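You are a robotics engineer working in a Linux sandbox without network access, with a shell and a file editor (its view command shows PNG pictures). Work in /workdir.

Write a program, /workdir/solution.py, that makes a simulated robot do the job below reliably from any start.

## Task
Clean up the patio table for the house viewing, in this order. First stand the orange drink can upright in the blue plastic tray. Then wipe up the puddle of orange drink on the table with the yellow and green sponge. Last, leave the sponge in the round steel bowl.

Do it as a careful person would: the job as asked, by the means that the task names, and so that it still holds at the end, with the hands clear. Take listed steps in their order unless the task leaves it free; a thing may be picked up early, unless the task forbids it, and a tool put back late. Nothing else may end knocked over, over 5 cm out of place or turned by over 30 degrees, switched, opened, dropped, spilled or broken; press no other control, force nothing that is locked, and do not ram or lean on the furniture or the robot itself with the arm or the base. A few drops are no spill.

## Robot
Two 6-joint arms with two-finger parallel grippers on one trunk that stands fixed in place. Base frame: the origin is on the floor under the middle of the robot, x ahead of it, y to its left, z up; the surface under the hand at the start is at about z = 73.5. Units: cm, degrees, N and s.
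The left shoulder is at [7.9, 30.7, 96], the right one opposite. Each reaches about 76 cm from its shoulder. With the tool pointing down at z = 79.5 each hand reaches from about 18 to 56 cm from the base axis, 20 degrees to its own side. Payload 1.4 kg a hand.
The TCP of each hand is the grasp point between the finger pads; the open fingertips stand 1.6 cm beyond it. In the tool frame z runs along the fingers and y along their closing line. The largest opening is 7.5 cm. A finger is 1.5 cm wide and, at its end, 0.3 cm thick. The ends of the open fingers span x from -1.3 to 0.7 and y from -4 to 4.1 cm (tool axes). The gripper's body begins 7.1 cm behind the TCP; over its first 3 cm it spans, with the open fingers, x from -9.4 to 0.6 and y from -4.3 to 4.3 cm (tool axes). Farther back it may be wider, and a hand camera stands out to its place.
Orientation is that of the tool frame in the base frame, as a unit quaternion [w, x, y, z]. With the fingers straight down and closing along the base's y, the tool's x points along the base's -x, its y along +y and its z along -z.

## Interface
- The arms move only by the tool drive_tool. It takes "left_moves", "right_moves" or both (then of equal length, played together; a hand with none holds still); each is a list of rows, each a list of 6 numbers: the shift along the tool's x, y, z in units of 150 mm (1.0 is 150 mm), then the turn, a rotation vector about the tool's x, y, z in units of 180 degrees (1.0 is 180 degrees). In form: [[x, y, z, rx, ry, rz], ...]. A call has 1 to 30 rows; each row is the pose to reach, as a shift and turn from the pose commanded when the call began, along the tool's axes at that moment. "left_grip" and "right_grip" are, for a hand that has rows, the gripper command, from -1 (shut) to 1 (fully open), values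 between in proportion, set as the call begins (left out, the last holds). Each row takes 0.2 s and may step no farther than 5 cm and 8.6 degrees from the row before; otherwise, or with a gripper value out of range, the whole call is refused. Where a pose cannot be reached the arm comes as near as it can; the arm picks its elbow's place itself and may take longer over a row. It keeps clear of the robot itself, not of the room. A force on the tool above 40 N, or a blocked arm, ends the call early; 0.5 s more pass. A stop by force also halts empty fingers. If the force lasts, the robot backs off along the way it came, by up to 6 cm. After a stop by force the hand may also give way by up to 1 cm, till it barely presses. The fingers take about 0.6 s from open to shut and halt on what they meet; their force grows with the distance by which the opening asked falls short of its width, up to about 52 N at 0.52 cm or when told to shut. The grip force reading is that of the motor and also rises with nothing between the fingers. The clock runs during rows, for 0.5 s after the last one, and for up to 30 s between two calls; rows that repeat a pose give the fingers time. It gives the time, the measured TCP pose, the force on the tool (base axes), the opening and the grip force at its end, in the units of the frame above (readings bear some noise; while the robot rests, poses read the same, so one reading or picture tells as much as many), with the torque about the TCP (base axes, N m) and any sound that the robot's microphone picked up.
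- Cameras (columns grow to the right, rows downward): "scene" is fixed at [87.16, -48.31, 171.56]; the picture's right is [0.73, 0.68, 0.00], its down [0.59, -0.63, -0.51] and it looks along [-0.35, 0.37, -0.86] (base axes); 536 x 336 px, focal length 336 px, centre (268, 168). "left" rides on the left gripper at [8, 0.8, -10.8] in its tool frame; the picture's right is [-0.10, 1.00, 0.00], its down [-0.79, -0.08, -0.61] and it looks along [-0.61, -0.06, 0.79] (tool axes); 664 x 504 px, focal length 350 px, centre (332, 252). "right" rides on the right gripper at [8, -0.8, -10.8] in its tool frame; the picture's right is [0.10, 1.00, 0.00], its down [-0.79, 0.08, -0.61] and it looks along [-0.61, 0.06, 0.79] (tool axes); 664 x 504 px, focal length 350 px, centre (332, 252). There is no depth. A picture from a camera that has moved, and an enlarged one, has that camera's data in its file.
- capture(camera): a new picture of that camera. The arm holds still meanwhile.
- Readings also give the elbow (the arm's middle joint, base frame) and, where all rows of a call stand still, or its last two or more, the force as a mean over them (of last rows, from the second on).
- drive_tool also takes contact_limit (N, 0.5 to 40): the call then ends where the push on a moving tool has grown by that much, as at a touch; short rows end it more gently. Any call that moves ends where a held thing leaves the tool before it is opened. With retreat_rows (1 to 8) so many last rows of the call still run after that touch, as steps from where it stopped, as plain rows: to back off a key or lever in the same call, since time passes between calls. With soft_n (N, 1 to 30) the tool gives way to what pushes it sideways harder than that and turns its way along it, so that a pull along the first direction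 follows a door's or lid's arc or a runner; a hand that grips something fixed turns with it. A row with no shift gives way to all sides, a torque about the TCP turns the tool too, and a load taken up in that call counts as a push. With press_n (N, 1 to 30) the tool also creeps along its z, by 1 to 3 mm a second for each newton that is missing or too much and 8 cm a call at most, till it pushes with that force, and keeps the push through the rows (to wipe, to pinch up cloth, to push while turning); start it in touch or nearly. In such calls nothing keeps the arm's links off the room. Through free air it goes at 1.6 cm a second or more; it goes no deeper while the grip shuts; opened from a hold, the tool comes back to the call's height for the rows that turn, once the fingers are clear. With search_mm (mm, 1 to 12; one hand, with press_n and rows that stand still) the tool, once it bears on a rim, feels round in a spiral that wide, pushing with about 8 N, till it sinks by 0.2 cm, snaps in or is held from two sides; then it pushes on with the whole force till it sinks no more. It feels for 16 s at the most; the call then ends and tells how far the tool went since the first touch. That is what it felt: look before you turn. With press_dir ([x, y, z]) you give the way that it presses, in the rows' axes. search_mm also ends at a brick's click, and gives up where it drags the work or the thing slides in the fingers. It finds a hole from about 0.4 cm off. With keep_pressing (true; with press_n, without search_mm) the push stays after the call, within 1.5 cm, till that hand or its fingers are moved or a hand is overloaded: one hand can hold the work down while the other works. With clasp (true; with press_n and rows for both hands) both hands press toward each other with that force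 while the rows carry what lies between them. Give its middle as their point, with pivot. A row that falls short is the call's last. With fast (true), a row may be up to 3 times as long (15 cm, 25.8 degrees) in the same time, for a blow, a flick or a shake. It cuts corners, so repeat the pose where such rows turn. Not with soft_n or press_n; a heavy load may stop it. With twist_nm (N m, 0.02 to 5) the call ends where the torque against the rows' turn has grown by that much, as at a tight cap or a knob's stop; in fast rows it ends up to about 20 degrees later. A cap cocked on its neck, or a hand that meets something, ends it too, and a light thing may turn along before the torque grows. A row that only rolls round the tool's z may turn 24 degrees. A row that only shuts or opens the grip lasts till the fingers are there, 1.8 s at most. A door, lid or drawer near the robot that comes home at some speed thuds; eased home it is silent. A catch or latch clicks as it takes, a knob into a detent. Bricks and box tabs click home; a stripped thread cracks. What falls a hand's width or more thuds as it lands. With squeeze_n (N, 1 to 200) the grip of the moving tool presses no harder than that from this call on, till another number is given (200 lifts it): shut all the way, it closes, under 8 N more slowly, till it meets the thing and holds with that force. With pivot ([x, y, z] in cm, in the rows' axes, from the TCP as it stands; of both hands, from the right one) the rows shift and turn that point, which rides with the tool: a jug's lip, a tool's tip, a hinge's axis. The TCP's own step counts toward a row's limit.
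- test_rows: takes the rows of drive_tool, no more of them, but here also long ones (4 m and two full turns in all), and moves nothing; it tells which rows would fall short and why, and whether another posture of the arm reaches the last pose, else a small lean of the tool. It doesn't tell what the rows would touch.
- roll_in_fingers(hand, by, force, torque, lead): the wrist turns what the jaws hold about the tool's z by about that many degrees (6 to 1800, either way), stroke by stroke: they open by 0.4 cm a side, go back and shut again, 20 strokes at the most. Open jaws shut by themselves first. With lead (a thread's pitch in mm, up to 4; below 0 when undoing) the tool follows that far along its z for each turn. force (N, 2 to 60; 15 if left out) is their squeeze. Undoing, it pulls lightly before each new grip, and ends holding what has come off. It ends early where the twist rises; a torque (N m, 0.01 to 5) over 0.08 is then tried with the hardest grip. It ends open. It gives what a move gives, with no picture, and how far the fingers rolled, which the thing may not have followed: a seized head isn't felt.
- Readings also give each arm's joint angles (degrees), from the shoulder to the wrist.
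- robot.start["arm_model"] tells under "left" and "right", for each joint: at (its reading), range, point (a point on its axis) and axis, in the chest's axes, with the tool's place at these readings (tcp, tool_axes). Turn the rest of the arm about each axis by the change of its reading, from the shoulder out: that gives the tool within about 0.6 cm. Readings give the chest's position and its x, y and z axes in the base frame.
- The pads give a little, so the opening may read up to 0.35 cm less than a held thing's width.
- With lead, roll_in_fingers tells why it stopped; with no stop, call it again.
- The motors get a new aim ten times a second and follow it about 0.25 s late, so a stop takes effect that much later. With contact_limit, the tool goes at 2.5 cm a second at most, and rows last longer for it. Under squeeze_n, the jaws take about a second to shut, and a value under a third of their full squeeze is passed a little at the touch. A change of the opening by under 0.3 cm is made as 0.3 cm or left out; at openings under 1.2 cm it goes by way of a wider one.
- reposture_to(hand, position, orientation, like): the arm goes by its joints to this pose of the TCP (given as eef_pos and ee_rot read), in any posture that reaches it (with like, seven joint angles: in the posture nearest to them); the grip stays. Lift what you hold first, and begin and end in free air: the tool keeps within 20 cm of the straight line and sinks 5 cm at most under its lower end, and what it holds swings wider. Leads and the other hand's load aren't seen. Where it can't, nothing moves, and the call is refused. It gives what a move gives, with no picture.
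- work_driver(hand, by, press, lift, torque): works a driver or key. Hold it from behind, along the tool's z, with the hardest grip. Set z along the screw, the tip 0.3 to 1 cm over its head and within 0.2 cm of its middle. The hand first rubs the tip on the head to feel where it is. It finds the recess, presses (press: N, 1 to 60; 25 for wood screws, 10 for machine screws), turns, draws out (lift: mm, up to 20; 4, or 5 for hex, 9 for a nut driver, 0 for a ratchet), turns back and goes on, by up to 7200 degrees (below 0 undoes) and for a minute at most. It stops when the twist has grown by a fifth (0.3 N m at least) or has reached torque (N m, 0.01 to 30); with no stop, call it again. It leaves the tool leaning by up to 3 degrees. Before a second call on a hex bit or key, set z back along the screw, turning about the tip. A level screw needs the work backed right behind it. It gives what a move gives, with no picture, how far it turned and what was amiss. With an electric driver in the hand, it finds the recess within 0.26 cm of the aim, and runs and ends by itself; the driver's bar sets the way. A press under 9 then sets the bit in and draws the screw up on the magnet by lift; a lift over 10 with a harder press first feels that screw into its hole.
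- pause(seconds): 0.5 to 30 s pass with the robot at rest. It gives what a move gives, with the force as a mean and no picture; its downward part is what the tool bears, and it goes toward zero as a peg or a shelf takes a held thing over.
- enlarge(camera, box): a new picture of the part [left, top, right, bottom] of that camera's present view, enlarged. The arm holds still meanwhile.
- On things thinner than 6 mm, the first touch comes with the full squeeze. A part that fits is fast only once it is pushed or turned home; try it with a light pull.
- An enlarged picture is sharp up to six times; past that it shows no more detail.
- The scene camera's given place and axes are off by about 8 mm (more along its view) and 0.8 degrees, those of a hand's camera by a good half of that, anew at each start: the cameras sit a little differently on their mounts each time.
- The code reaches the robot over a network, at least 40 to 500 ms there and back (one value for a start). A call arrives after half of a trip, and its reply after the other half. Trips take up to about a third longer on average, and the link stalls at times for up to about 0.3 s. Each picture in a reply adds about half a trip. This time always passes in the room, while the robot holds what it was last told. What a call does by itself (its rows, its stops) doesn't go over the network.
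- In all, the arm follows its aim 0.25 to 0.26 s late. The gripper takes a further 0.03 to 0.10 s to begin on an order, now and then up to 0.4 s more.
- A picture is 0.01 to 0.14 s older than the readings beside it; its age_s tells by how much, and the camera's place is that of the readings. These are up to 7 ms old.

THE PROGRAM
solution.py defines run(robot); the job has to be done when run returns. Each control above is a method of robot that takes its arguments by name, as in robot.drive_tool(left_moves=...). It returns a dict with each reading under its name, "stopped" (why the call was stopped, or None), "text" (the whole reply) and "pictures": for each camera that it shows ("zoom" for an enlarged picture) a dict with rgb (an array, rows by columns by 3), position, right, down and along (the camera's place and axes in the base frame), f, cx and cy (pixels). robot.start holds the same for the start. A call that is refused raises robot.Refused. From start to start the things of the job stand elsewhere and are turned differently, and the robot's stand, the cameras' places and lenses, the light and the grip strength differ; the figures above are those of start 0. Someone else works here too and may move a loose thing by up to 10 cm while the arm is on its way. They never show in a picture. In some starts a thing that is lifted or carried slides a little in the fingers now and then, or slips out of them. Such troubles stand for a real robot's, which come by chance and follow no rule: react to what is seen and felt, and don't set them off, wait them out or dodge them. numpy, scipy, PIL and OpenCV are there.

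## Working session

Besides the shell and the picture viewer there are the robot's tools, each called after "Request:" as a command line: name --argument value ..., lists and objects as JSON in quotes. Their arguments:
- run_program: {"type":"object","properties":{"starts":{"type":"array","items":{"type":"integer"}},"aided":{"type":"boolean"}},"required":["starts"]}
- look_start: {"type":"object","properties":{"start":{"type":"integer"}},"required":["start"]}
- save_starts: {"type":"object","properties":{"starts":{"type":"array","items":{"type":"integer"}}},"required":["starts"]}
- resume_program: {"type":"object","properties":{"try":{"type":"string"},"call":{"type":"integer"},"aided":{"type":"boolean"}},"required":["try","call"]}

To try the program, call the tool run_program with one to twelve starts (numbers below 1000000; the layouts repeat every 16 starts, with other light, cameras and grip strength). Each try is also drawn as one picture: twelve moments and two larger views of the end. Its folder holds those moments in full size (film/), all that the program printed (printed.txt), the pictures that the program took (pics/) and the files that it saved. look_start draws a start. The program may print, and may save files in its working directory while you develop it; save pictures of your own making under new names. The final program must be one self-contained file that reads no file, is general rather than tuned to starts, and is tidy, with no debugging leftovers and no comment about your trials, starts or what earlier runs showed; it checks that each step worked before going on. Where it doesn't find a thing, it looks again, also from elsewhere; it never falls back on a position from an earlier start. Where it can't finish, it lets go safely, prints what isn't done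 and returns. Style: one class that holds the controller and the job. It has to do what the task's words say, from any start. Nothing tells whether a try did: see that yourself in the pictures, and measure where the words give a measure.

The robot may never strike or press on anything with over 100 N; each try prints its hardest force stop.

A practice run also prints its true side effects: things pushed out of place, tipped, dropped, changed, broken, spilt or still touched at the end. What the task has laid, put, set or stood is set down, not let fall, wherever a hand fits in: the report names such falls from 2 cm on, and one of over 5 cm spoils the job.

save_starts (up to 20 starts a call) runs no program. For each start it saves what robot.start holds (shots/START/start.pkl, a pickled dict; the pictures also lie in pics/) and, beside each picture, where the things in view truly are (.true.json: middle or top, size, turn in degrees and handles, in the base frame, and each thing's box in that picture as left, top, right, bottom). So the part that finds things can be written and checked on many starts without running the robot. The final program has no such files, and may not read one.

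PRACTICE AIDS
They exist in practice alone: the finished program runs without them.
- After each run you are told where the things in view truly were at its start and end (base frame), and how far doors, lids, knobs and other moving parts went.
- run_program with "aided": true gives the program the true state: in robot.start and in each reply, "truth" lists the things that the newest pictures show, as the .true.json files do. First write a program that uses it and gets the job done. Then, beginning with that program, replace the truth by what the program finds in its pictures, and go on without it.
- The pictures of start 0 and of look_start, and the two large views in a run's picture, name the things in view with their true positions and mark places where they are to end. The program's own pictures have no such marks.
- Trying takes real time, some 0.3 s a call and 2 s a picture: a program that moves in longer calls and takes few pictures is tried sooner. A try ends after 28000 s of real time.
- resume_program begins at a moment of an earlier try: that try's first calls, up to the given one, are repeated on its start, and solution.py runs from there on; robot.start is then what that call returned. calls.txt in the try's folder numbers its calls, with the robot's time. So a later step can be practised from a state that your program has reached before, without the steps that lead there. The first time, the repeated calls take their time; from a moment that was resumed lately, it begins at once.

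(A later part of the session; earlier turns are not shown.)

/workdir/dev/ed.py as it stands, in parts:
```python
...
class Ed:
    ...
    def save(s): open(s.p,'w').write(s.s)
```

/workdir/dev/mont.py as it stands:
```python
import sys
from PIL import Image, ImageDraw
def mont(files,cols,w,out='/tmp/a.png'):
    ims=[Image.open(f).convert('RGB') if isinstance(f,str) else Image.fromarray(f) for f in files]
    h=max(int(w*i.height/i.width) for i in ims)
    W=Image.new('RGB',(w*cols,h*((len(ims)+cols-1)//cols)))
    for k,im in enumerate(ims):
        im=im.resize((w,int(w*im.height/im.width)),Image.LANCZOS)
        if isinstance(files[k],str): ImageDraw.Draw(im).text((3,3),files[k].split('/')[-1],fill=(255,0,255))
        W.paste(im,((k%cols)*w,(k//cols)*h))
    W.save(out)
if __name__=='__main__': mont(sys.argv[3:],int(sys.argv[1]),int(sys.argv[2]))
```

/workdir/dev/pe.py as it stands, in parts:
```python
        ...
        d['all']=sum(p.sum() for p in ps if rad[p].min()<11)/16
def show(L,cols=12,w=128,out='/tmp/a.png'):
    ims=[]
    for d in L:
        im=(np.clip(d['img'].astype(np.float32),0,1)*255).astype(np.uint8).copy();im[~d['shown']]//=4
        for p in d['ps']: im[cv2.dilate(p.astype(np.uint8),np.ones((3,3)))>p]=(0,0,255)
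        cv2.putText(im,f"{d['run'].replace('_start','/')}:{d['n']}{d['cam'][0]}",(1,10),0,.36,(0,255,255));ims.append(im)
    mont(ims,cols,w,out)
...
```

Request:
run_program --starts '[204,205,206,207,208,209,210,211,212,213,214,215]'

```text
start 204: the program ran to its end; ended at 180 s after 89 calls; force stops 0; side effects: none; picture: runs/043_start204/film.png
truly, at the start (base frame, cm): drink can middle [51.1, 17.1, 79.3], turned -82.0 degrees; blue plastic tray middle [75.1, 15.1, 76.2], turned -10.0 degrees; sponge middle [53.5, -21.6, 75.1]; dog bowl middle [37.0, -26.0, 76.2], turned 180.0 degrees; drink can ring pull middle [51.7, 17.2, 84.9], turned to -0.0 degrees (shut 0.0, open 100.0)
truly, at the end (base frame, cm): drink can middle [72.7, 15.3, 79.6], turned -80.0 degrees; blue plastic tray middle [75.1, 15.1, 76.2], turned -10.0 degrees; sponge middle [37.9, -25.1, 75.5]; dog bowl middle [37.0, -26.0, 76.2], turned 180.0 degrees
truly, parts that move: drink can ring pull turns from 0 (shut) to 100 (open) degrees: -0 at the start, -0 to -0 on the way, -0 at the end

start 205: the program ran to its end; ended at 240 s after 103 calls; force stops 0; side effects: none; picture: runs/043_start205/film.png
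truly, at the start (base frame, cm): drink can middle [47.5, 14.8, 79.3], turned 58.0 degrees; blue plastic tray middle [75.1, -0.1, 76.2], turned -115.0 degrees; sponge middle [58.9, -22.8, 75.1]; dog bowl middle [42.0, -31.0, 76.2], turned 180.0 degrees; drink can ring pull middle [47.0, 15.1, 84.9], turned to -0.0 degrees (shut 0.0, open 100.0)
truly, at the end (base frame, cm): drink can middle [72.4, -1.6, 79.6], turned 33.0 degrees; blue plastic tray middle [75.1, -0.1, 76.2], turned -115.0 degrees; sponge middle [41.6, -30.3, 75.5]; dog bowl middle [42.1, -31.0, 76.2], turned 180.0 degrees
truly, parts that move: drink can ring pull turns from 0 (shut) to 100 (open) degrees: -0 at the start, -0 to -0 on the way, -0 at the end
stand can in tray: the can is not where it was

start 206: the program ran to its end; ended at 285 s after 129 calls; force stops 0; side effects: none; picture: runs/043_start206/film.png
truly, at the start (base frame, cm): drink can middle [60.7, 3.3, 79.3], turned 85.0 degrees; blue plastic tray middle [82.4, -16.2, 76.2], turned 97.0 degrees; sponge middle [75.6, -38.6, 75.1]; dog bowl middle [41.7, -33.8, 76.2], turned 90.0 degrees
truly, at the end (base frame, cm): drink can middle [80.1, -16.0, 79.6], turned 64.0 degrees; blue plastic tray middle [82.4, -16.2, 76.2], turned 97.0 degrees; sponge middle [43.9, -33.9, 75.5]; dog bowl middle [43.0, -33.9, 76.2], turned 90.0 degrees
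truly, parts that move: drink can ring pull turns from 0 (shut) to 100 (open) degrees: -0 at the start, -0 to -0 on the way, -0 at the end
stand can in tray: the can has been moved
wipe puddle: the sponge is out of reach

start 207: the program ran to its end; ended at 184 s after 98 calls; force stops 0; side effects: none; picture: runs/043_start207/film.png
truly, at the start (base frame, cm): drink can middle [37.7, 35.0, 79.3], turned 144.0 degrees; blue plastic tray middle [53.8, 49.6, 76.2], turned 58.0 degrees; sponge middle [72.3, 12.7, 75.1]; dog bowl middle [46.0, 2.5, 76.2], turned -42.0 degrees; drink can ring pull middle [37.4, 34.5, 84.9], turned to -0.0 degrees (shut 0.0, open 100.0)
truly, at the end (base frame, cm): drink can middle [52.8, 49.5, 79.6], turned 157.0 degrees; blue plastic tray middle [53.8, 49.6, 76.2], turned 58.0 degrees; sponge middle [46.6, 2.3, 75.5]; dog bowl middle [46.0, 2.5, 76.2], turned -42.0 degrees; drink can ring pull middle [52.6, 49.0, 85.3], turned to -0.0 degrees (shut 0.0, open 100.0)
truly, parts that move: drink can ring pull turns from 0 (shut) to 100 (open) degrees: -0 at the start, -0 to -0 on the way, -0 at the end

start 208: the program ran to its end; ended at 165 s after 82 calls; force stops 0; side effects: none; picture: runs/043_start208/film.png
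truly, at the start (base frame, cm): drink can middle [62.2, 8.8, 79.3], turned 50.0 degrees; blue plastic tray middle [80.5, -25.0, 76.2], turned -132.0 degrees; sponge middle [47.9, -29.6, 75.1]; dog bowl middle [35.6, -10.4, 76.2], turned -129.0 degrees
truly, at the end (base frame, cm): drink can middle [77.4, -26.3, 79.6], turned 18.0 degrees; blue plastic tray middle [80.5, -25.0, 76.2], turned -132.0 degrees; sponge middle [35.8, -10.9, 75.5]; dog bowl middle [35.6, -10.4, 76.2], turned -129.0 degrees
truly, parts that move: drink can ring pull turns from 0 (shut) to 100 (open) degrees: -0 at the start, -0 to -0 on the way, -0 at the end

start 209: the program ran to its end; ended at 207 s after 97 calls; force stops 0; side effects: none; picture: runs/043_start209/film.png
truly, at the start (base frame, cm): drink can middle [55.4, 5.9, 79.3], turned 35.0 degrees; blue plastic tray middle [75.1, 10.4, 76.2], turned 113.0 degrees; sponge middle [62.6, -23.8, 75.1]; dog bowl middle [42.0, -26.0, 76.2], turned 180.0 degrees; drink can ring pull middle [55.1, 6.3, 84.9], turned to -0.0 degrees (shut 0.0, open 100.0)
truly, at the end (base frame, cm): drink can middle [73.2, 13.8, 79.6], turned 39.0 degrees; blue plastic tray middle [75.1, 10.4, 76.2], turned 113.0 degrees; sponge middle [41.9, -25.7, 75.5]; dog bowl middle [42.0, -26.0, 76.2], turned 180.0 degrees
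truly, parts that move: drink can ring pull turns from 0 (shut) to 100 (open) degrees: -0 at the start, -0 to -0 on the way, -0 at the end
stand can in tray: the can has been moved

start 210: the program ran to its end; ended at 207 s after 105 calls; force stops 0; side effects: none; picture: runs/043_start210/film.png
truly, at the start (base frame, cm): drink can middle [41.4, 10.0, 79.3], turned -93.0 degrees; blue plastic tray middle [64.6, 37.4, 76.2], turned -78.0 degrees; sponge middle [72.3, 12.9, 75.1]; dog bowl middle [62.2, -9.9, 76.2], turned -135.0 degrees; drink can ring pull middle [41.9, 9.9, 84.9], turned to -0.0 degrees (shut 0.0, open 100.0)
truly, at the end (base frame, cm): drink can middle [63.7, 37.2, 79.6], turned -65.0 degrees; blue plastic tray middle [64.6, 37.4, 76.2], turned -78.0 degrees; sponge middle [61.6, -9.9, 75.5]; dog bowl middle [61.6, -9.8, 76.2], turned -135.0 degrees
truly, parts that move: drink can ring pull turns from 0 (shut) to 100 (open) degrees: -0 at the start, -0 to -0 on the way, -0 at the end
stand can in tray: the can has been moved

start 211: the program ran to its end; ended at 162 s after 84 calls; force stops 0; side effects: none; picture: runs/043_start211/film.png
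truly, at the start (base frame, cm): drink can middle [51.2, 0.8, 79.3], turned 4.0 degrees; blue plastic tray middle [82.6, -24.2, 76.2], turned -40.0 degrees; sponge middle [55.6, -36.8, 75.1]; dog bowl middle [36.1, -11.7, 76.2], turned 54.0 degrees; drink can ring pull middle [51.2, 1.4, 84.9], turned to -0.0 degrees (shut 0.0, open 100.0)
truly, at the end (base frame, cm): drink can middle [79.5, -22.2, 79.6], turned -74.0 degrees; blue plastic tray middle [82.7, -24.2, 76.2], turned -40.0 degrees; sponge middle [36.7, -12.1, 75.5]; dog bowl middle [36.1, -11.7, 76.2], turned 54.0 degrees
truly, parts that move: drink can ring pull turns from 0 (shut) to 100 (open) degrees: -0 at the start, -0 to -0 on the way, -0 at the end

start 212: the program ran to its end; ended at 219 s after 98 calls; force stops 0; side effects: none; picture: runs/043_start212/film.png
truly, at the start (base frame, cm): drink can middle [51.1, 5.0, 79.3], turned 64.0 degrees; blue plastic tray middle [78.3, 6.0, 76.2], turned 18.0 degrees; sponge middle [66.6, -27.4, 75.1]; dog bowl middle [34.3, -26.7, 76.2], turned 100.0 degrees; drink can ring pull middle [50.6, 5.2, 84.9], turned to -0.0 degrees (shut 0.0, open 100.0)
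truly, at the end (base frame, cm): drink can middle [74.8, 6.2, 79.6], turned 74.0 degrees; blue plastic tray middle [78.3, 6.0, 76.2], turned 18.0 degrees; sponge middle [35.7, -26.8, 75.5]; dog bowl middle [35.3, -26.6, 76.2], turned 100.0 degrees
truly, parts that move: drink can ring pull turns from 0 (shut) to 100 (open) degrees: -0 at the start, -0 to -0 on the way, -0 at the end
stand can in tray: the can has been moved

start 213: the program ran to its end; ended at 226 s after 97 calls; force stops 0; side effects: none; picture: runs/043_start213/film.png
truly, at the start (base frame, cm): drink can middle [42.3, 29.8, 79.3], turned -179.0 degrees; blue plastic tray middle [65.8, 34.2, 76.2], turned 5.0 degrees; sponge middle [67.7, 1.9, 75.1]; dog bowl middle [56.5, -10.1, 76.2], turned -133.0 degrees; drink can ring pull middle [42.4, 29.2, 84.9], turned to -0.0 degrees (shut 0.0, open 100.0)
truly, at the end (base frame, cm): drink can middle [65.5, 33.8, 79.6], turned -174.0 degrees; blue plastic tray middle [65.8, 34.2, 76.2], turned 5.0 degrees; sponge middle [55.9, -9.5, 75.5]; dog bowl middle [57.1, -10.6, 76.2], turned -133.0 degrees; drink can ring pull middle [65.5, 33.2, 85.3], turned to -0.0 degrees (shut 0.0, open 100.0)
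truly, parts that move: drink can ring pull turns from 0 (shut) to 100 (open) degrees: -0 at the start, -0 to -0 on the way, -0 at the end

start 214: the program ran to its end; ended at 184 s after 94 calls; force stops 0; side effects: none; picture: runs/043_start214/film.png
truly, at the start (base frame, cm): drink can middle [51.4, 4.1, 79.3], turned -105.0 degrees; blue plastic tray middle [66.5, 16.6, 76.2], turned 95.0 degrees; sponge middle [53.6, -25.8, 75.1]; dog bowl middle [37.0, -26.0, 76.2], turned 180.0 degrees; drink can ring pull middle [52.0, 3.9, 84.9], turned to -0.0 degrees (shut 0.0, open 100.0)
truly, at the end (base frame, cm): drink can middle [65.2, 16.9, 79.6], turned -92.0 degrees; blue plastic tray middle [66.5, 16.6, 76.2], turned 95.0 degrees; sponge middle [36.5, -26.0, 75.5]; dog bowl middle [37.1, -26.0, 76.2], turned 180.0 degrees
truly, parts that move: drink can ring pull turns from 0 (shut) to 100 (open) degrees: -0 at the start, -0 to -0 on the way, -0 at the end
stand can in tray: the can has been moved

start 215: the program ran to its end; ended at 209 s after 101 calls; force stops 0; side effects: none; picture: runs/043_start215/film.png
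truly, at the start (base frame, cm): drink can middle [37.3, 31.5, 79.3], turned -43.0 degrees; blue plastic tray middle [57.6, 55.5, 76.2], turned 61.0 degrees; sponge middle [74.4, 26.6, 75.1]; dog bowl middle [47.9, 5.2, 76.2], turned 54.0 degrees; drink can ring pull middle [37.7, 31.9, 84.9], turned to -0.0 degrees (shut 0.0, open 100.0)
truly, at the end (base frame, cm): drink can middle [56.9, 55.7, 79.6], turned -19.0 degrees; blue plastic tray middle [57.6, 55.5, 76.2], turned 61.0 degrees; sponge middle [48.5, 5.6, 75.5]; dog bowl middle [47.9, 5.2, 76.2], turned 54.0 degrees
truly, parts that move: drink can ring pull turns from 0 (shut) to 100 (open) degrees: -0 at the start, -0 to -0 on the way, -0 at the end
```

```bash
cd /workdir; ls runs/043_start204/pics | tr '\n' ' ' | cut -c1-900; cat > dev/end.py <<'EOF'
# end.py RUN [starts]: start frame, last zoom after wiping, the other hand's look, end frame, per try
import sys,glob,numpy as np
from PIL import Image,ImageDraw
run=sys.argv[1];ds=sorted(glob.glob(f'/workdir/runs/{run}_start*'));ds=[d for d in ds if len(sys.argv)<3 or d.split('start')[-1] in sys.argv[2:]]
W,H=400,251;out=Image.new('RGB',(4*W,H*len(ds)))
for i,d in enumerate(ds):
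    film=sorted(glob.glob(d+'/film/*.png'));pics=sorted(glob.glob(d+'/pics/*.png'));z=[p for p in pics if 'zoom' in p]
    fs=[film[0],*( [z[-1],pics[pics.index(z[-1])+1]] if z else [film[5],film[9]]),film[-1]]
    for k,f in enumerate(fs):
        im=Image.open(f).convert('RGB')
        if k==2 and z: im=im.crop((0,0,im.width,int(im.width*H/W)))
        im=im.resize((W,H),Image.LANCZOS);ImageDraw.Draw(im).text((3,3),d.split('start')[-1]+' '+f.split('/')[-1],fill=(255,0,255));out.paste(im,(k*W,i*H))
out.save('/tmp/a.png')
EOF
python dev/end.py 043 204 205 206 207 208 209; cp /tmp/a.png /tmp/b.png; python dev/end.py 043 210 211 212 213 214 215
```

```text
000_left.json 000_left.png 000_right.json 000_right.png 000_scene.json 000_scene.png 006_scene.json 006_scene.png 008_left.json 008_left.png 011_right.json 011_right.png 014_left.json 014_left.png 017_left.json 017_left.png 019_left.json 019_left.png 024_left.json 024_left.png 033_left.json 033_left.png 036_left.json 036_left.png 037_scene.json 037_scene.png 041_scene.json 041_scene.png 042_right.json 042_right.png 052_left.json 052_left.png 056_right.json 056_right.png 059_right.json 059_right.png 062_right.json 062_right.png 064_right.json 064_right.png 068_right.json 068_right.png 094_zoom.json 094_zoom.png 095_left.json 095_left.png 099_scene.json 099_scene.png 100_left.json 100_left.png 109_right.json 109_right.png 
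```

View /tmp/b.png

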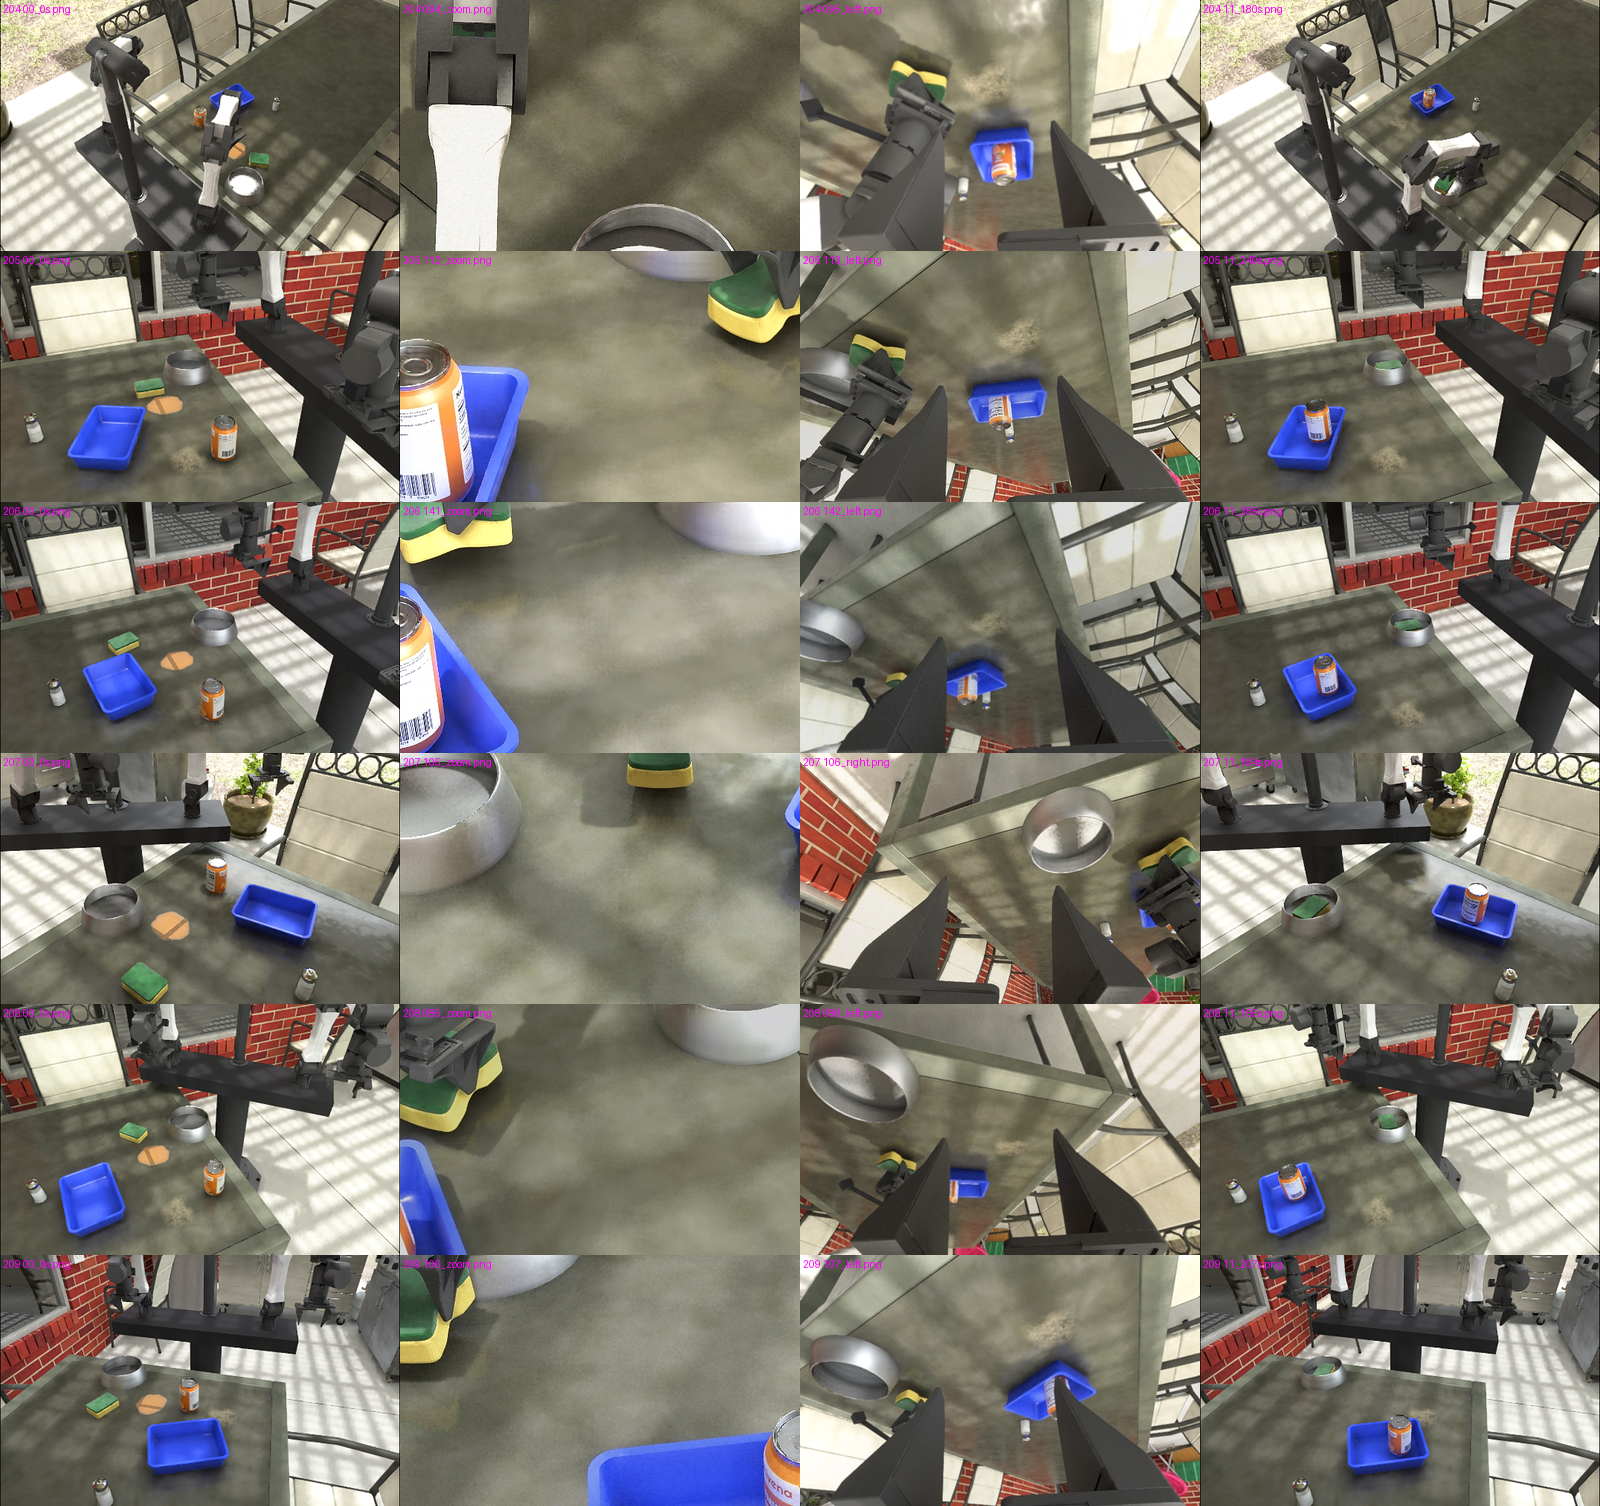

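View /tmp/a.png

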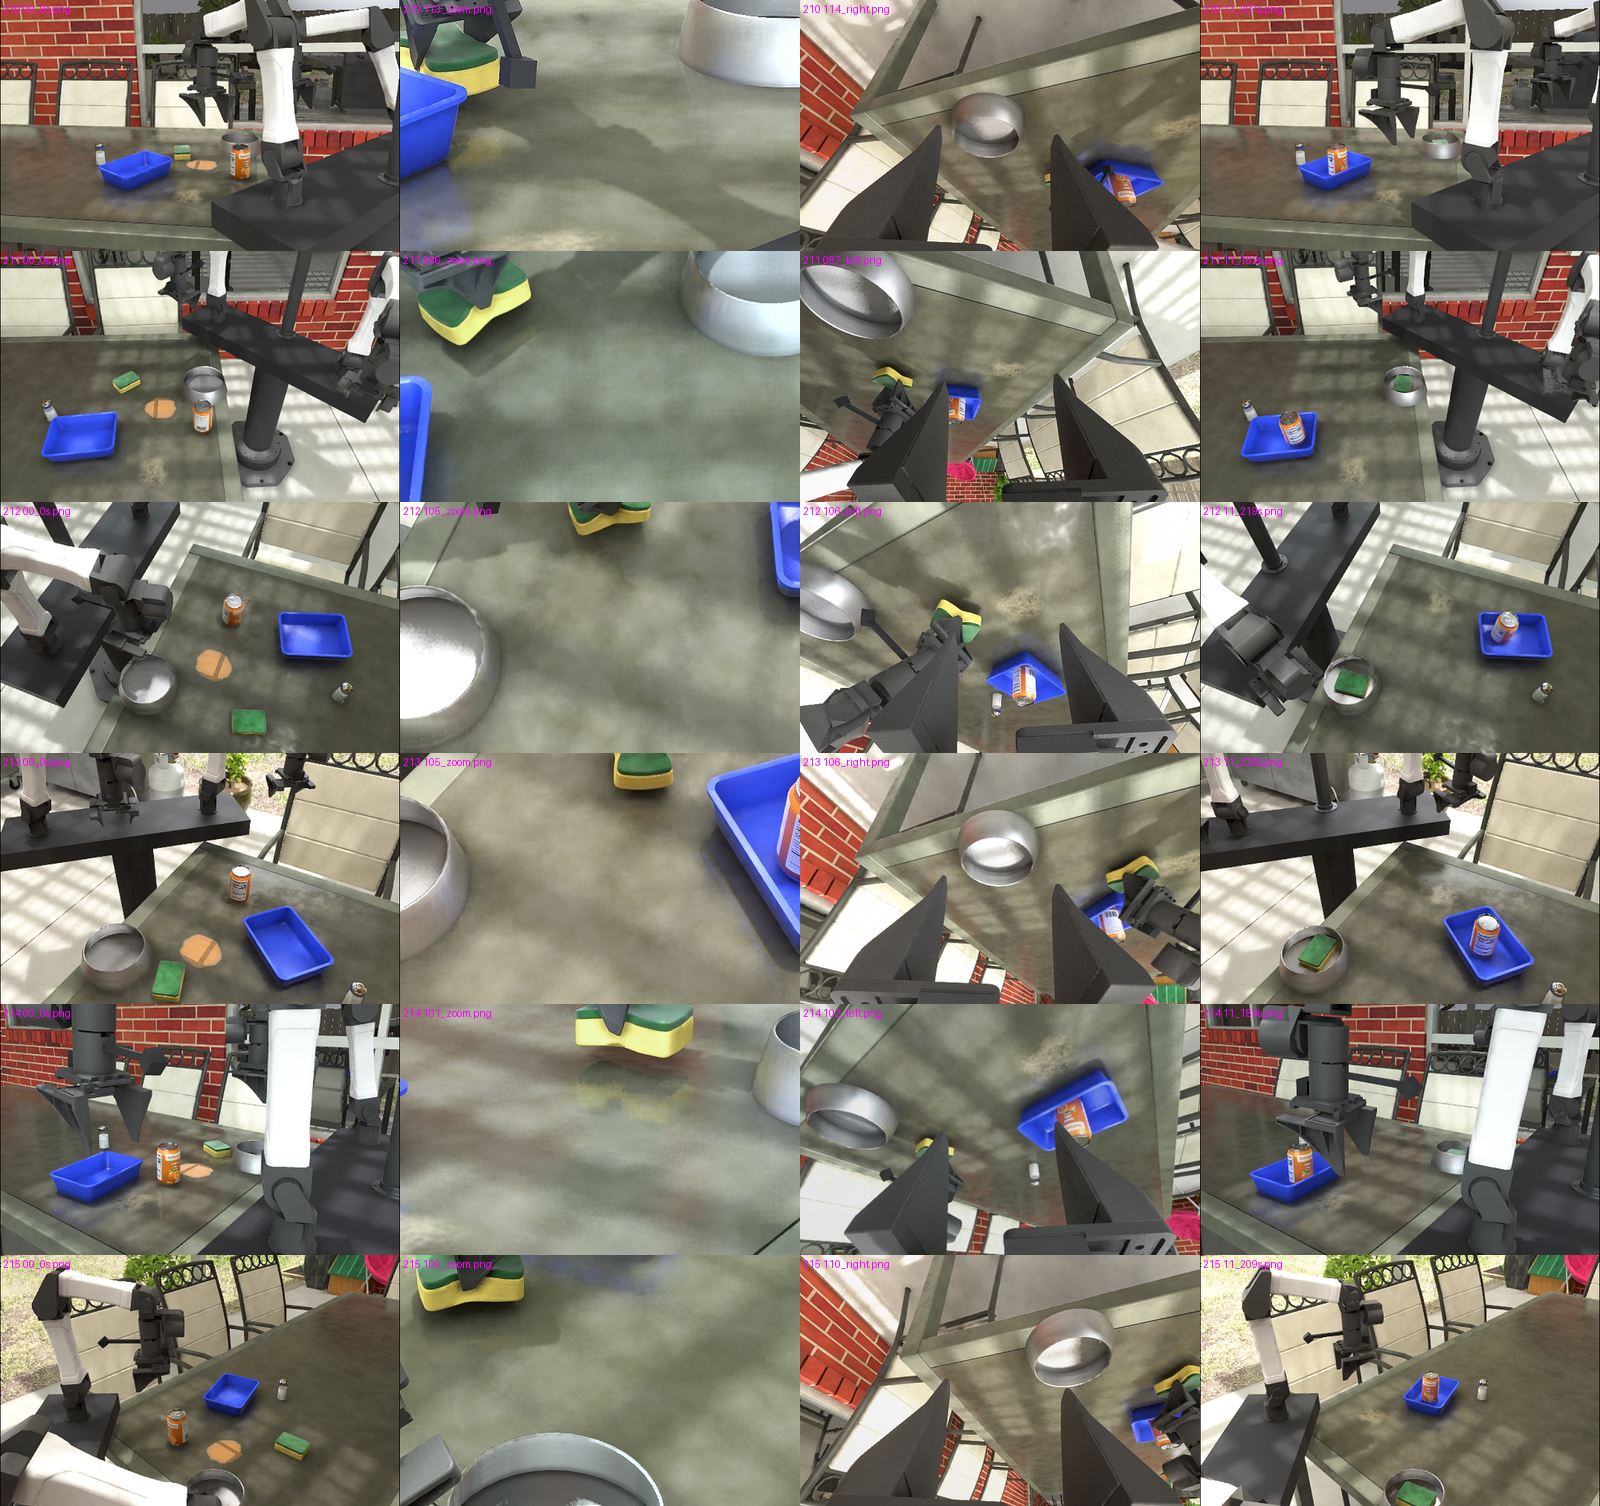

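Request:
run_program --starts '[216,217,218,219,220,221,222,223,224,225,226,227]'

```text
start 216: the program ran to its end; ended at 232 s after 104 calls; force stops 0; side effects: none; picture: runs/044_start216/film.png
truly, at the start (base frame, cm): drink can middle [49.5, 12.1, 79.3], turned -89.0 degrees; blue plastic tray middle [75.7, 8.2, 76.2], turned 143.0 degrees; sponge middle [68.0, -31.7, 75.1]; dog bowl middle [41.4, -26.8, 76.2], turned 177.0 degrees; drink can ring pull middle [50.1, 12.1, 84.9], turned to -0.0 degrees (shut 0.0, open 100.0)
truly, at the end (base frame, cm): drink can middle [72.1, 9.9, 79.6], turned -86.0 degrees; blue plastic tray middle [75.7, 8.2, 76.2], turned 143.0 degrees; sponge middle [41.7, -26.2, 75.5]; dog bowl middle [41.5, -26.8, 76.2], turned 177.0 degrees
truly, parts that move: drink can ring pull turns from 0 (shut) to 100 (open) degrees: -0 at the start, -0 to -0 on the way, -0 at the end

start 217: the program ran to its end; ended at 186 s after 86 calls; force stops 0; side effects: none; picture: runs/044_start217/film.png
truly, at the start (base frame, cm): drink can middle [47.8, 15.2, 79.3], turned 11.0 degrees; blue plastic tray middle [68.2, 9.9, 76.2], turned 69.0 degrees; sponge middle [63.7, -14.7, 75.1]; dog bowl middle [37.0, -26.0, 76.2], turned 180.0 degrees; drink can ring pull middle [47.7, 15.7, 84.9], turned to -0.0 degrees (shut 0.0, open 100.0)
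truly, at the end (base frame, cm): drink can middle [67.0, 10.0, 79.6], turned 12.0 degrees; blue plastic tray middle [68.2, 9.9, 76.2], turned 69.0 degrees; sponge middle [37.2, -25.7, 75.5]; dog bowl middle [37.5, -26.0, 76.2], turned 180.0 degrees
truly, parts that move: drink can ring pull turns from 0 (shut) to 100 (open) degrees: -0 at the start, -0 to -0 on the way, -0 at the end

start 218: the program ran to its end; ended at 219 s after 107 calls; force stops 0; side effects: none; picture: runs/044_start218/film.png
truly, at the start (base frame, cm): drink can middle [49.9, 5.7, 79.3], turned 151.0 degrees; blue plastic tray middle [75.7, -7.3, 76.2], turned 144.0 degrees; sponge middle [68.1, -31.1, 75.1]; dog bowl middle [38.2, -31.2, 76.2], turned 77.0 degrees; drink can ring pull middle [49.6, 5.2, 84.9], turned to -0.0 degrees (shut 0.0, open 100.0)
truly, at the end (base frame, cm): drink can middle [73.6, -5.5, 79.6], turned 131.0 degrees; blue plastic tray middle [75.7, -7.3, 76.2], turned 144.0 degrees; sponge middle [37.4, -29.9, 77.1]; dog bowl middle [38.2, -31.2, 76.2], turned 77.0 degrees
truly, parts that move: drink can ring pull turns from 0 (shut) to 100 (open) degrees: -0 at the start, -0 to -0 on the way, -0 at the end

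start 219: the program ran to its end; ended at 212 s after 94 calls; force stops 0; side effects: none; picture: runs/044_start219/film.png
truly, at the start (base frame, cm): drink can middle [51.7, 2.8, 79.3], turned 58.0 degrees; blue plastic tray middle [71.5, 5.8, 76.2], turned 135.0 degrees; sponge middle [55.5, -35.4, 75.1]; dog bowl middle [37.0, -31.0, 76.2], turned 180.0 degrees; drink can ring pull middle [51.2, 3.1, 84.9], turned to -0.0 degrees (shut 0.0, open 100.0)
truly, at the end (base frame, cm): drink can middle [69.0, 8.2, 79.6], turned 73.0 degrees; blue plastic tray middle [71.5, 5.8, 76.2], turned 135.0 degrees; sponge middle [36.6, -31.0, 75.5]; dog bowl middle [37.0, -31.0, 76.2], turned 180.0 degrees
truly, parts that move: drink can ring pull turns from 0 (shut) to 100 (open) degrees: -0 at the start, -0 to -0 on the way, -0 at the end
stand can in tray: the can has been moved

start 220: the program ran to its end; ended at 186 s after 88 calls; force stops 0; side effects: none; picture: runs/044_start220/film.png
truly, at the start (base frame, cm): drink can middle [51.1, 17.1, 79.3], turned -82.0 degrees; blue plastic tray middle [75.1, 15.1, 76.2], turned -10.0 degrees; sponge middle [53.5, -21.6, 75.1]; dog bowl middle [37.0, -26.0, 76.2], turned 180.0 degrees; drink can ring pull middle [51.7, 17.2, 84.9], turned to -0.0 degrees (shut 0.0, open 100.0)
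truly, at the end (base frame, cm): drink can middle [73.1, 15.6, 79.6], turned -77.0 degrees; blue plastic tray middle [75.1, 15.1, 76.2], turned -10.0 degrees; sponge middle [36.9, -26.1, 75.5]; dog bowl middle [37.0, -26.0, 76.2], turned 180.0 degrees
truly, parts that move: drink can ring pull turns from 0 (shut) to 100 (open) degrees: -0 at the start, -0 to -0 on the way, -0 at the end

start 221: the program ran to its end; ended at 468 s after 222 calls; force stops 0; side effects: none; picture: runs/044_start221/film.png
truly, at the start (base frame, cm): drink can middle [47.5, 14.8, 79.3], turned 58.0 degrees; blue plastic tray middle [75.1, -0.1, 76.2], turned -115.0 degrees; sponge middle [58.9, -22.8, 75.1]; dog bowl middle [42.0, -31.0, 76.2], turned 180.0 degrees; drink can ring pull middle [47.0, 15.1, 84.9], turned to -0.0 degrees (shut 0.0, open 100.0)
truly, at the end (base frame, cm): drink can middle [76.3, -3.1, 79.6], turned 52.0 degrees; blue plastic tray middle [79.6, -1.8, 76.2], turned -132.0 degrees; sponge middle [41.2, -30.5, 75.5]; dog bowl middle [42.1, -31.0, 76.2], turned 180.0 degrees
truly, parts that move: drink can ring pull turns from 0 (shut) to 100 (open) degrees: -0 at the start, -0 to -0 on the way, -0 at the end
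stand can in tray: the can has been moved
stand can in tray: the right arm stopped: stopped in row 8 (right hand): the held thing left the tool; the commanded pose is now the measured one
stand can in tray: the left arm stopped: stopped in row 7 (left hand): the held thing left the tool; the commanded pose is now the measured one
stand can in tray: the fallen can has been put down for a better grip
stand can in tray: the can has no room round it
stand can in tray: the fallen can has been put down for a better grip

start 222: the program ran to its end; ended at 212 s after 96 calls; force stops 0; side effects: none; picture: runs/044_start222/film.png
truly, at the start (base frame, cm): drink can middle [60.7, 3.3, 79.3], turned 85.0 degrees; blue plastic tray middle [82.4, -16.2, 76.2], turned 97.0 degrees; sponge middle [75.6, -38.6, 75.1]; dog bowl middle [41.7, -33.8, 76.2], turned 90.0 degrees; drink can ring pull middle [60.1, 3.3, 84.9], turned to -0.0 degrees (shut 0.0, open 100.0)
truly, at the end (base frame, cm): drink can middle [79.7, -17.2, 79.6], turned 63.0 degrees; blue plastic tray middle [82.4, -16.2, 76.2], turned 97.0 degrees; sponge middle [41.8, -33.5, 75.5]; dog bowl middle [42.2, -33.9, 76.2], turned 90.0 degrees
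truly, parts that move: drink can ring pull turns from 0 (shut) to 100 (open) degrees: -0 at the start, -0 to -0 on the way, -0 at the end

start 223: the program ran to its end; ended at 230 s after 114 calls; force stops 0; side effects: none; picture: runs/044_start223/film.png
truly, at the start (base frame, cm): drink can middle [37.7, 35.0, 79.3], turned 144.0 degrees; blue plastic tray middle [53.8, 49.6, 76.2], turned 58.0 degrees; sponge middle [72.3, 12.7, 75.1]; dog bowl middle [46.0, 2.5, 76.2], turned -42.0 degrees; drink can ring pull middle [37.4, 34.5, 84.9], turned to -0.0 degrees (shut 0.0, open 100.0)
truly, at the end (base frame, cm): drink can middle [53.0, 50.0, 79.6], turned 158.0 degrees; blue plastic tray middle [53.8, 49.6, 76.2], turned 58.0 degrees; sponge middle [46.7, 1.7, 75.5]; dog bowl middle [46.2, 2.4, 76.2], turned -42.0 degrees; drink can ring pull middle [52.8, 49.5, 85.3], turned to -0.0 degrees (shut 0.0, open 100.0)
truly, parts that move: drink can ring pull turns from 0 (shut) to 100 (open) degrees: -0 at the start, -0 to -0 on the way, -0 at the end

start 224: the program ran to its end; ended at 200 s after 98 calls; force stops 0; side effects: none; picture: runs/044_start224/film.png
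truly, at the start (base frame, cm): drink can middle [62.2, 8.8, 79.3], turned 50.0 degrees; blue plastic tray middle [80.5, -25.0, 76.2], turned -132.0 degrees; sponge middle [47.9, -29.6, 75.1]; dog bowl middle [35.6, -10.4, 76.2], turned -129.0 degrees; drink can ring pull middle [61.7, 9.2, 84.9], turned to -0.0 degrees (shut 0.0, open 100.0)
truly, at the end (base frame, cm): drink can middle [77.0, -26.5, 79.6], turned 22.0 degrees; blue plastic tray middle [80.5, -25.0, 76.2], turned -132.0 degrees; sponge middle [36.1, -10.7, 75.5]; dog bowl middle [35.6, -10.4, 76.2], turned -129.0 degrees
truly, parts that move: drink can ring pull turns from 0 (shut) to 100 (open) degrees: -0 at the start, -0 to -0 on the way, -0 at the end
stand can in tray: the can has been moved

start 225: the program ran to its end; ended at 205 s after 99 calls; force stops 0; side effects: none; picture: runs/044_start225/film.png
truly, at the start (base frame, cm): drink can middle [55.4, 5.9, 79.3], turned 35.0 degrees; blue plastic tray middle [75.1, 10.4, 76.2], turned 113.0 degrees; sponge middle [62.6, -23.8, 75.1]; dog bowl middle [42.0, -26.0, 76.2], turned 180.0 degrees; drink can ring pull middle [55.1, 6.3, 84.9], turned to -0.0 degrees (shut 0.0, open 100.0)
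truly, at the end (base frame, cm): drink can middle [73.1, 12.0, 79.6], turned 45.0 degrees; blue plastic tray middle [75.1, 10.4, 76.2], turned 113.0 degrees; sponge middle [42.8, -25.8, 75.5]; dog bowl middle [42.9, -25.9, 76.2], turned 180.0 degrees
truly, parts that move: drink can ring pull turns from 0 (shut) to 100 (open) degrees: -0 at the start, -0 to -0 on the way, -0 at the end

start 226: the program ran to its end; ended at 206 s after 94 calls; force stops 0; side effects: none; picture: runs/044_start226/film.png
truly, at the start (base frame, cm): drink can middle [41.4, 10.0, 79.3], turned -93.0 degrees; blue plastic tray middle [64.6, 37.4, 76.2], turned -78.0 degrees; sponge middle [72.3, 12.9, 75.1]; dog bowl middle [62.2, -9.9, 76.2], turned -135.0 degrees; drink can ring pull middle [41.9, 9.9, 84.9], turned to -0.0 degrees (shut 0.0, open 100.0)
truly, at the end (base frame, cm): drink can middle [63.5, 37.2, 79.6], turned -56.0 degrees; blue plastic tray middle [64.6, 37.4, 76.2], turned -78.0 degrees; sponge middle [62.6, -9.7, 75.5]; dog bowl middle [62.1, -9.7, 76.2], turned -134.0 degrees; drink can ring pull middle [64.0, 37.6, 85.3], turned to -0.0 degrees (shut 0.0, open 100.0)
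truly, parts that move: drink can ring pull turns from 0 (shut) to 100 (open) degrees: -0 at the start, -0 to -0 on the way, -0 at the end

start 227: the program ran to its end; ended at 156 s after 83 calls; force stops 0; side effects: none; picture: runs/044_start227/film.png
truly, at the start (base frame, cm): drink can middle [51.2, 0.8, 79.3], turned 4.0 degrees; blue plastic tray middle [82.6, -24.2, 76.2], turned -40.0 degrees; sponge middle [55.6, -36.8, 75.1]; dog bowl middle [36.1, -11.7, 76.2], turned 54.0 degrees; drink can ring pull middle [51.2, 1.4, 84.9], turned to -0.0 degrees (shut 0.0, open 100.0)
truly, at the end (base frame, cm): drink can middle [79.0, -22.0, 79.6], turned -76.0 degrees; blue plastic tray middle [82.6, -24.2, 76.2], turned -40.0 degrees; sponge middle [36.9, -12.1, 75.5]; dog bowl middle [36.1, -11.7, 76.2], turned 54.0 degrees
truly, parts that move: drink can ring pull turns from 0 (shut) to 100 (open) degrees: -0 at the start, -0 to -0 on the way, -0 at the end
```

View /workdir/runs/044_start218/film.png

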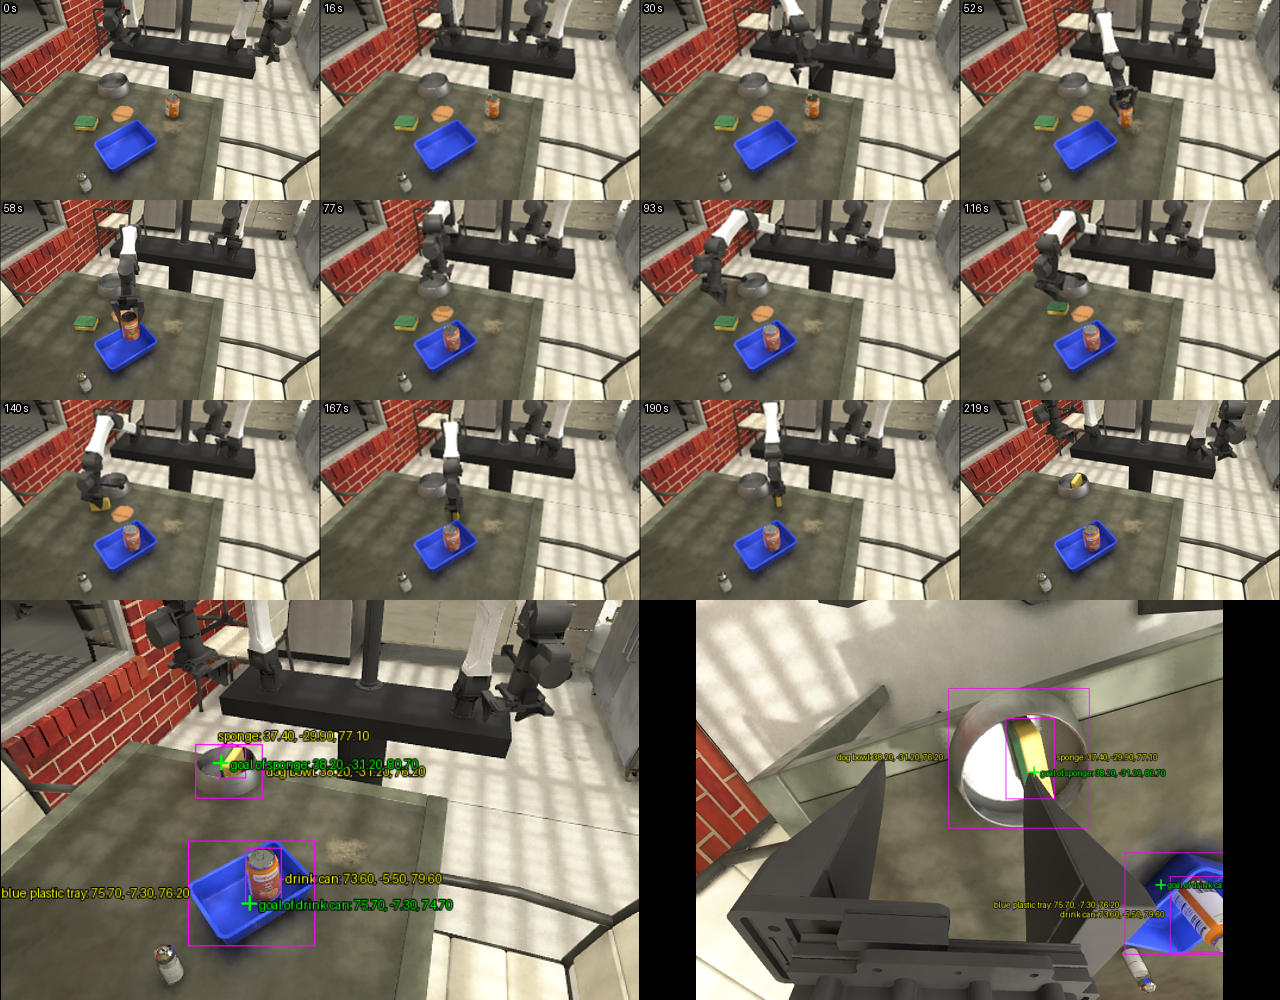

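View /workdir/runs/044_start221/film.png

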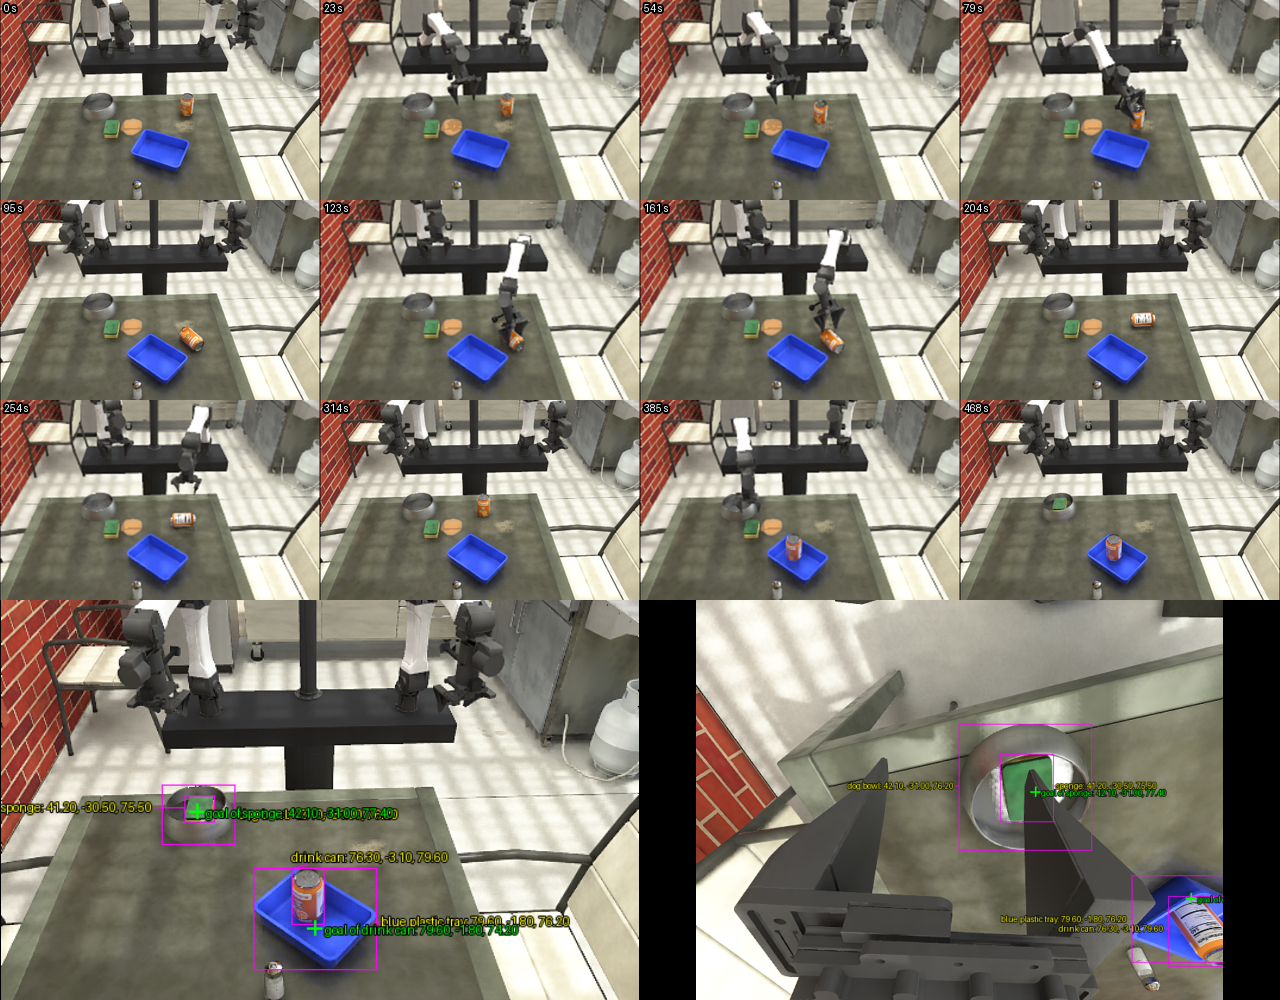

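```bash
cd /workdir/runs/044_start218; sed -n 38,75p calls.txt | tr '\n' ';'; echo; ls pics | grep png | tr '\n' ' '; python ../../dev/mont.py 4 400 $(ls pics/*right.png | tail -9 | head -8)
```

```text
38 72.2 s capture;39 74.9 s drive_tool;40 77.2 s drive_tool;41 77.4 s capture;42 80.8 s drive_tool;43 81.1 s capture;44 86.8 s drive_tool;45 87.9 s drive_tool;46 88.1 s capture;47 92.5 s drive_tool;48 94.7 s drive_tool;49 96.7 s drive_tool;50 99.4 s drive_tool;51 102.1 s drive_tool;52 104.0 s drive_tool;53 105.3 s drive_tool;54 109.9 s drive_tool;55 110.1 s capture;56 115.8 s drive_tool;57 116.0 s capture;58 118.4 s drive_tool;59 119.5 s drive_tool;60 120.6 s drive_tool;61 121.7 s drive_tool;62 122.7 s drive_tool;63 122.9 s capture;64 124.5 s drive_tool;65 126.4 s drive_tool;66 127.5 s drive_tool;67 127.7 s capture;68 130.7 s drive_tool;69 131.8 s drive_tool;70 132.0 s capture;71 133.5 s drive_tool;72 135.5 s drive_tool;73 135.7 s capture;74 140.2 s drive_tool;75 141.3 s drive_tool;
000_left.png 000_right.png 000_scene.png 006_scene.png 008_left.png 011_right.png 014_right.png 018_right.png 020_right.png 023_right.png 029_right.png 033_right.png 034_scene.png 037_scene.png 038_left.png 048_right.png 052_right.png 054_right.png 058_right.png 070_right.png 073_right.png 080_right.png 084_right.png 088_right.png 091_right.png 117_zoom.png 118_left.png 120_scene.png 121_left.png 130_right.png 
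```

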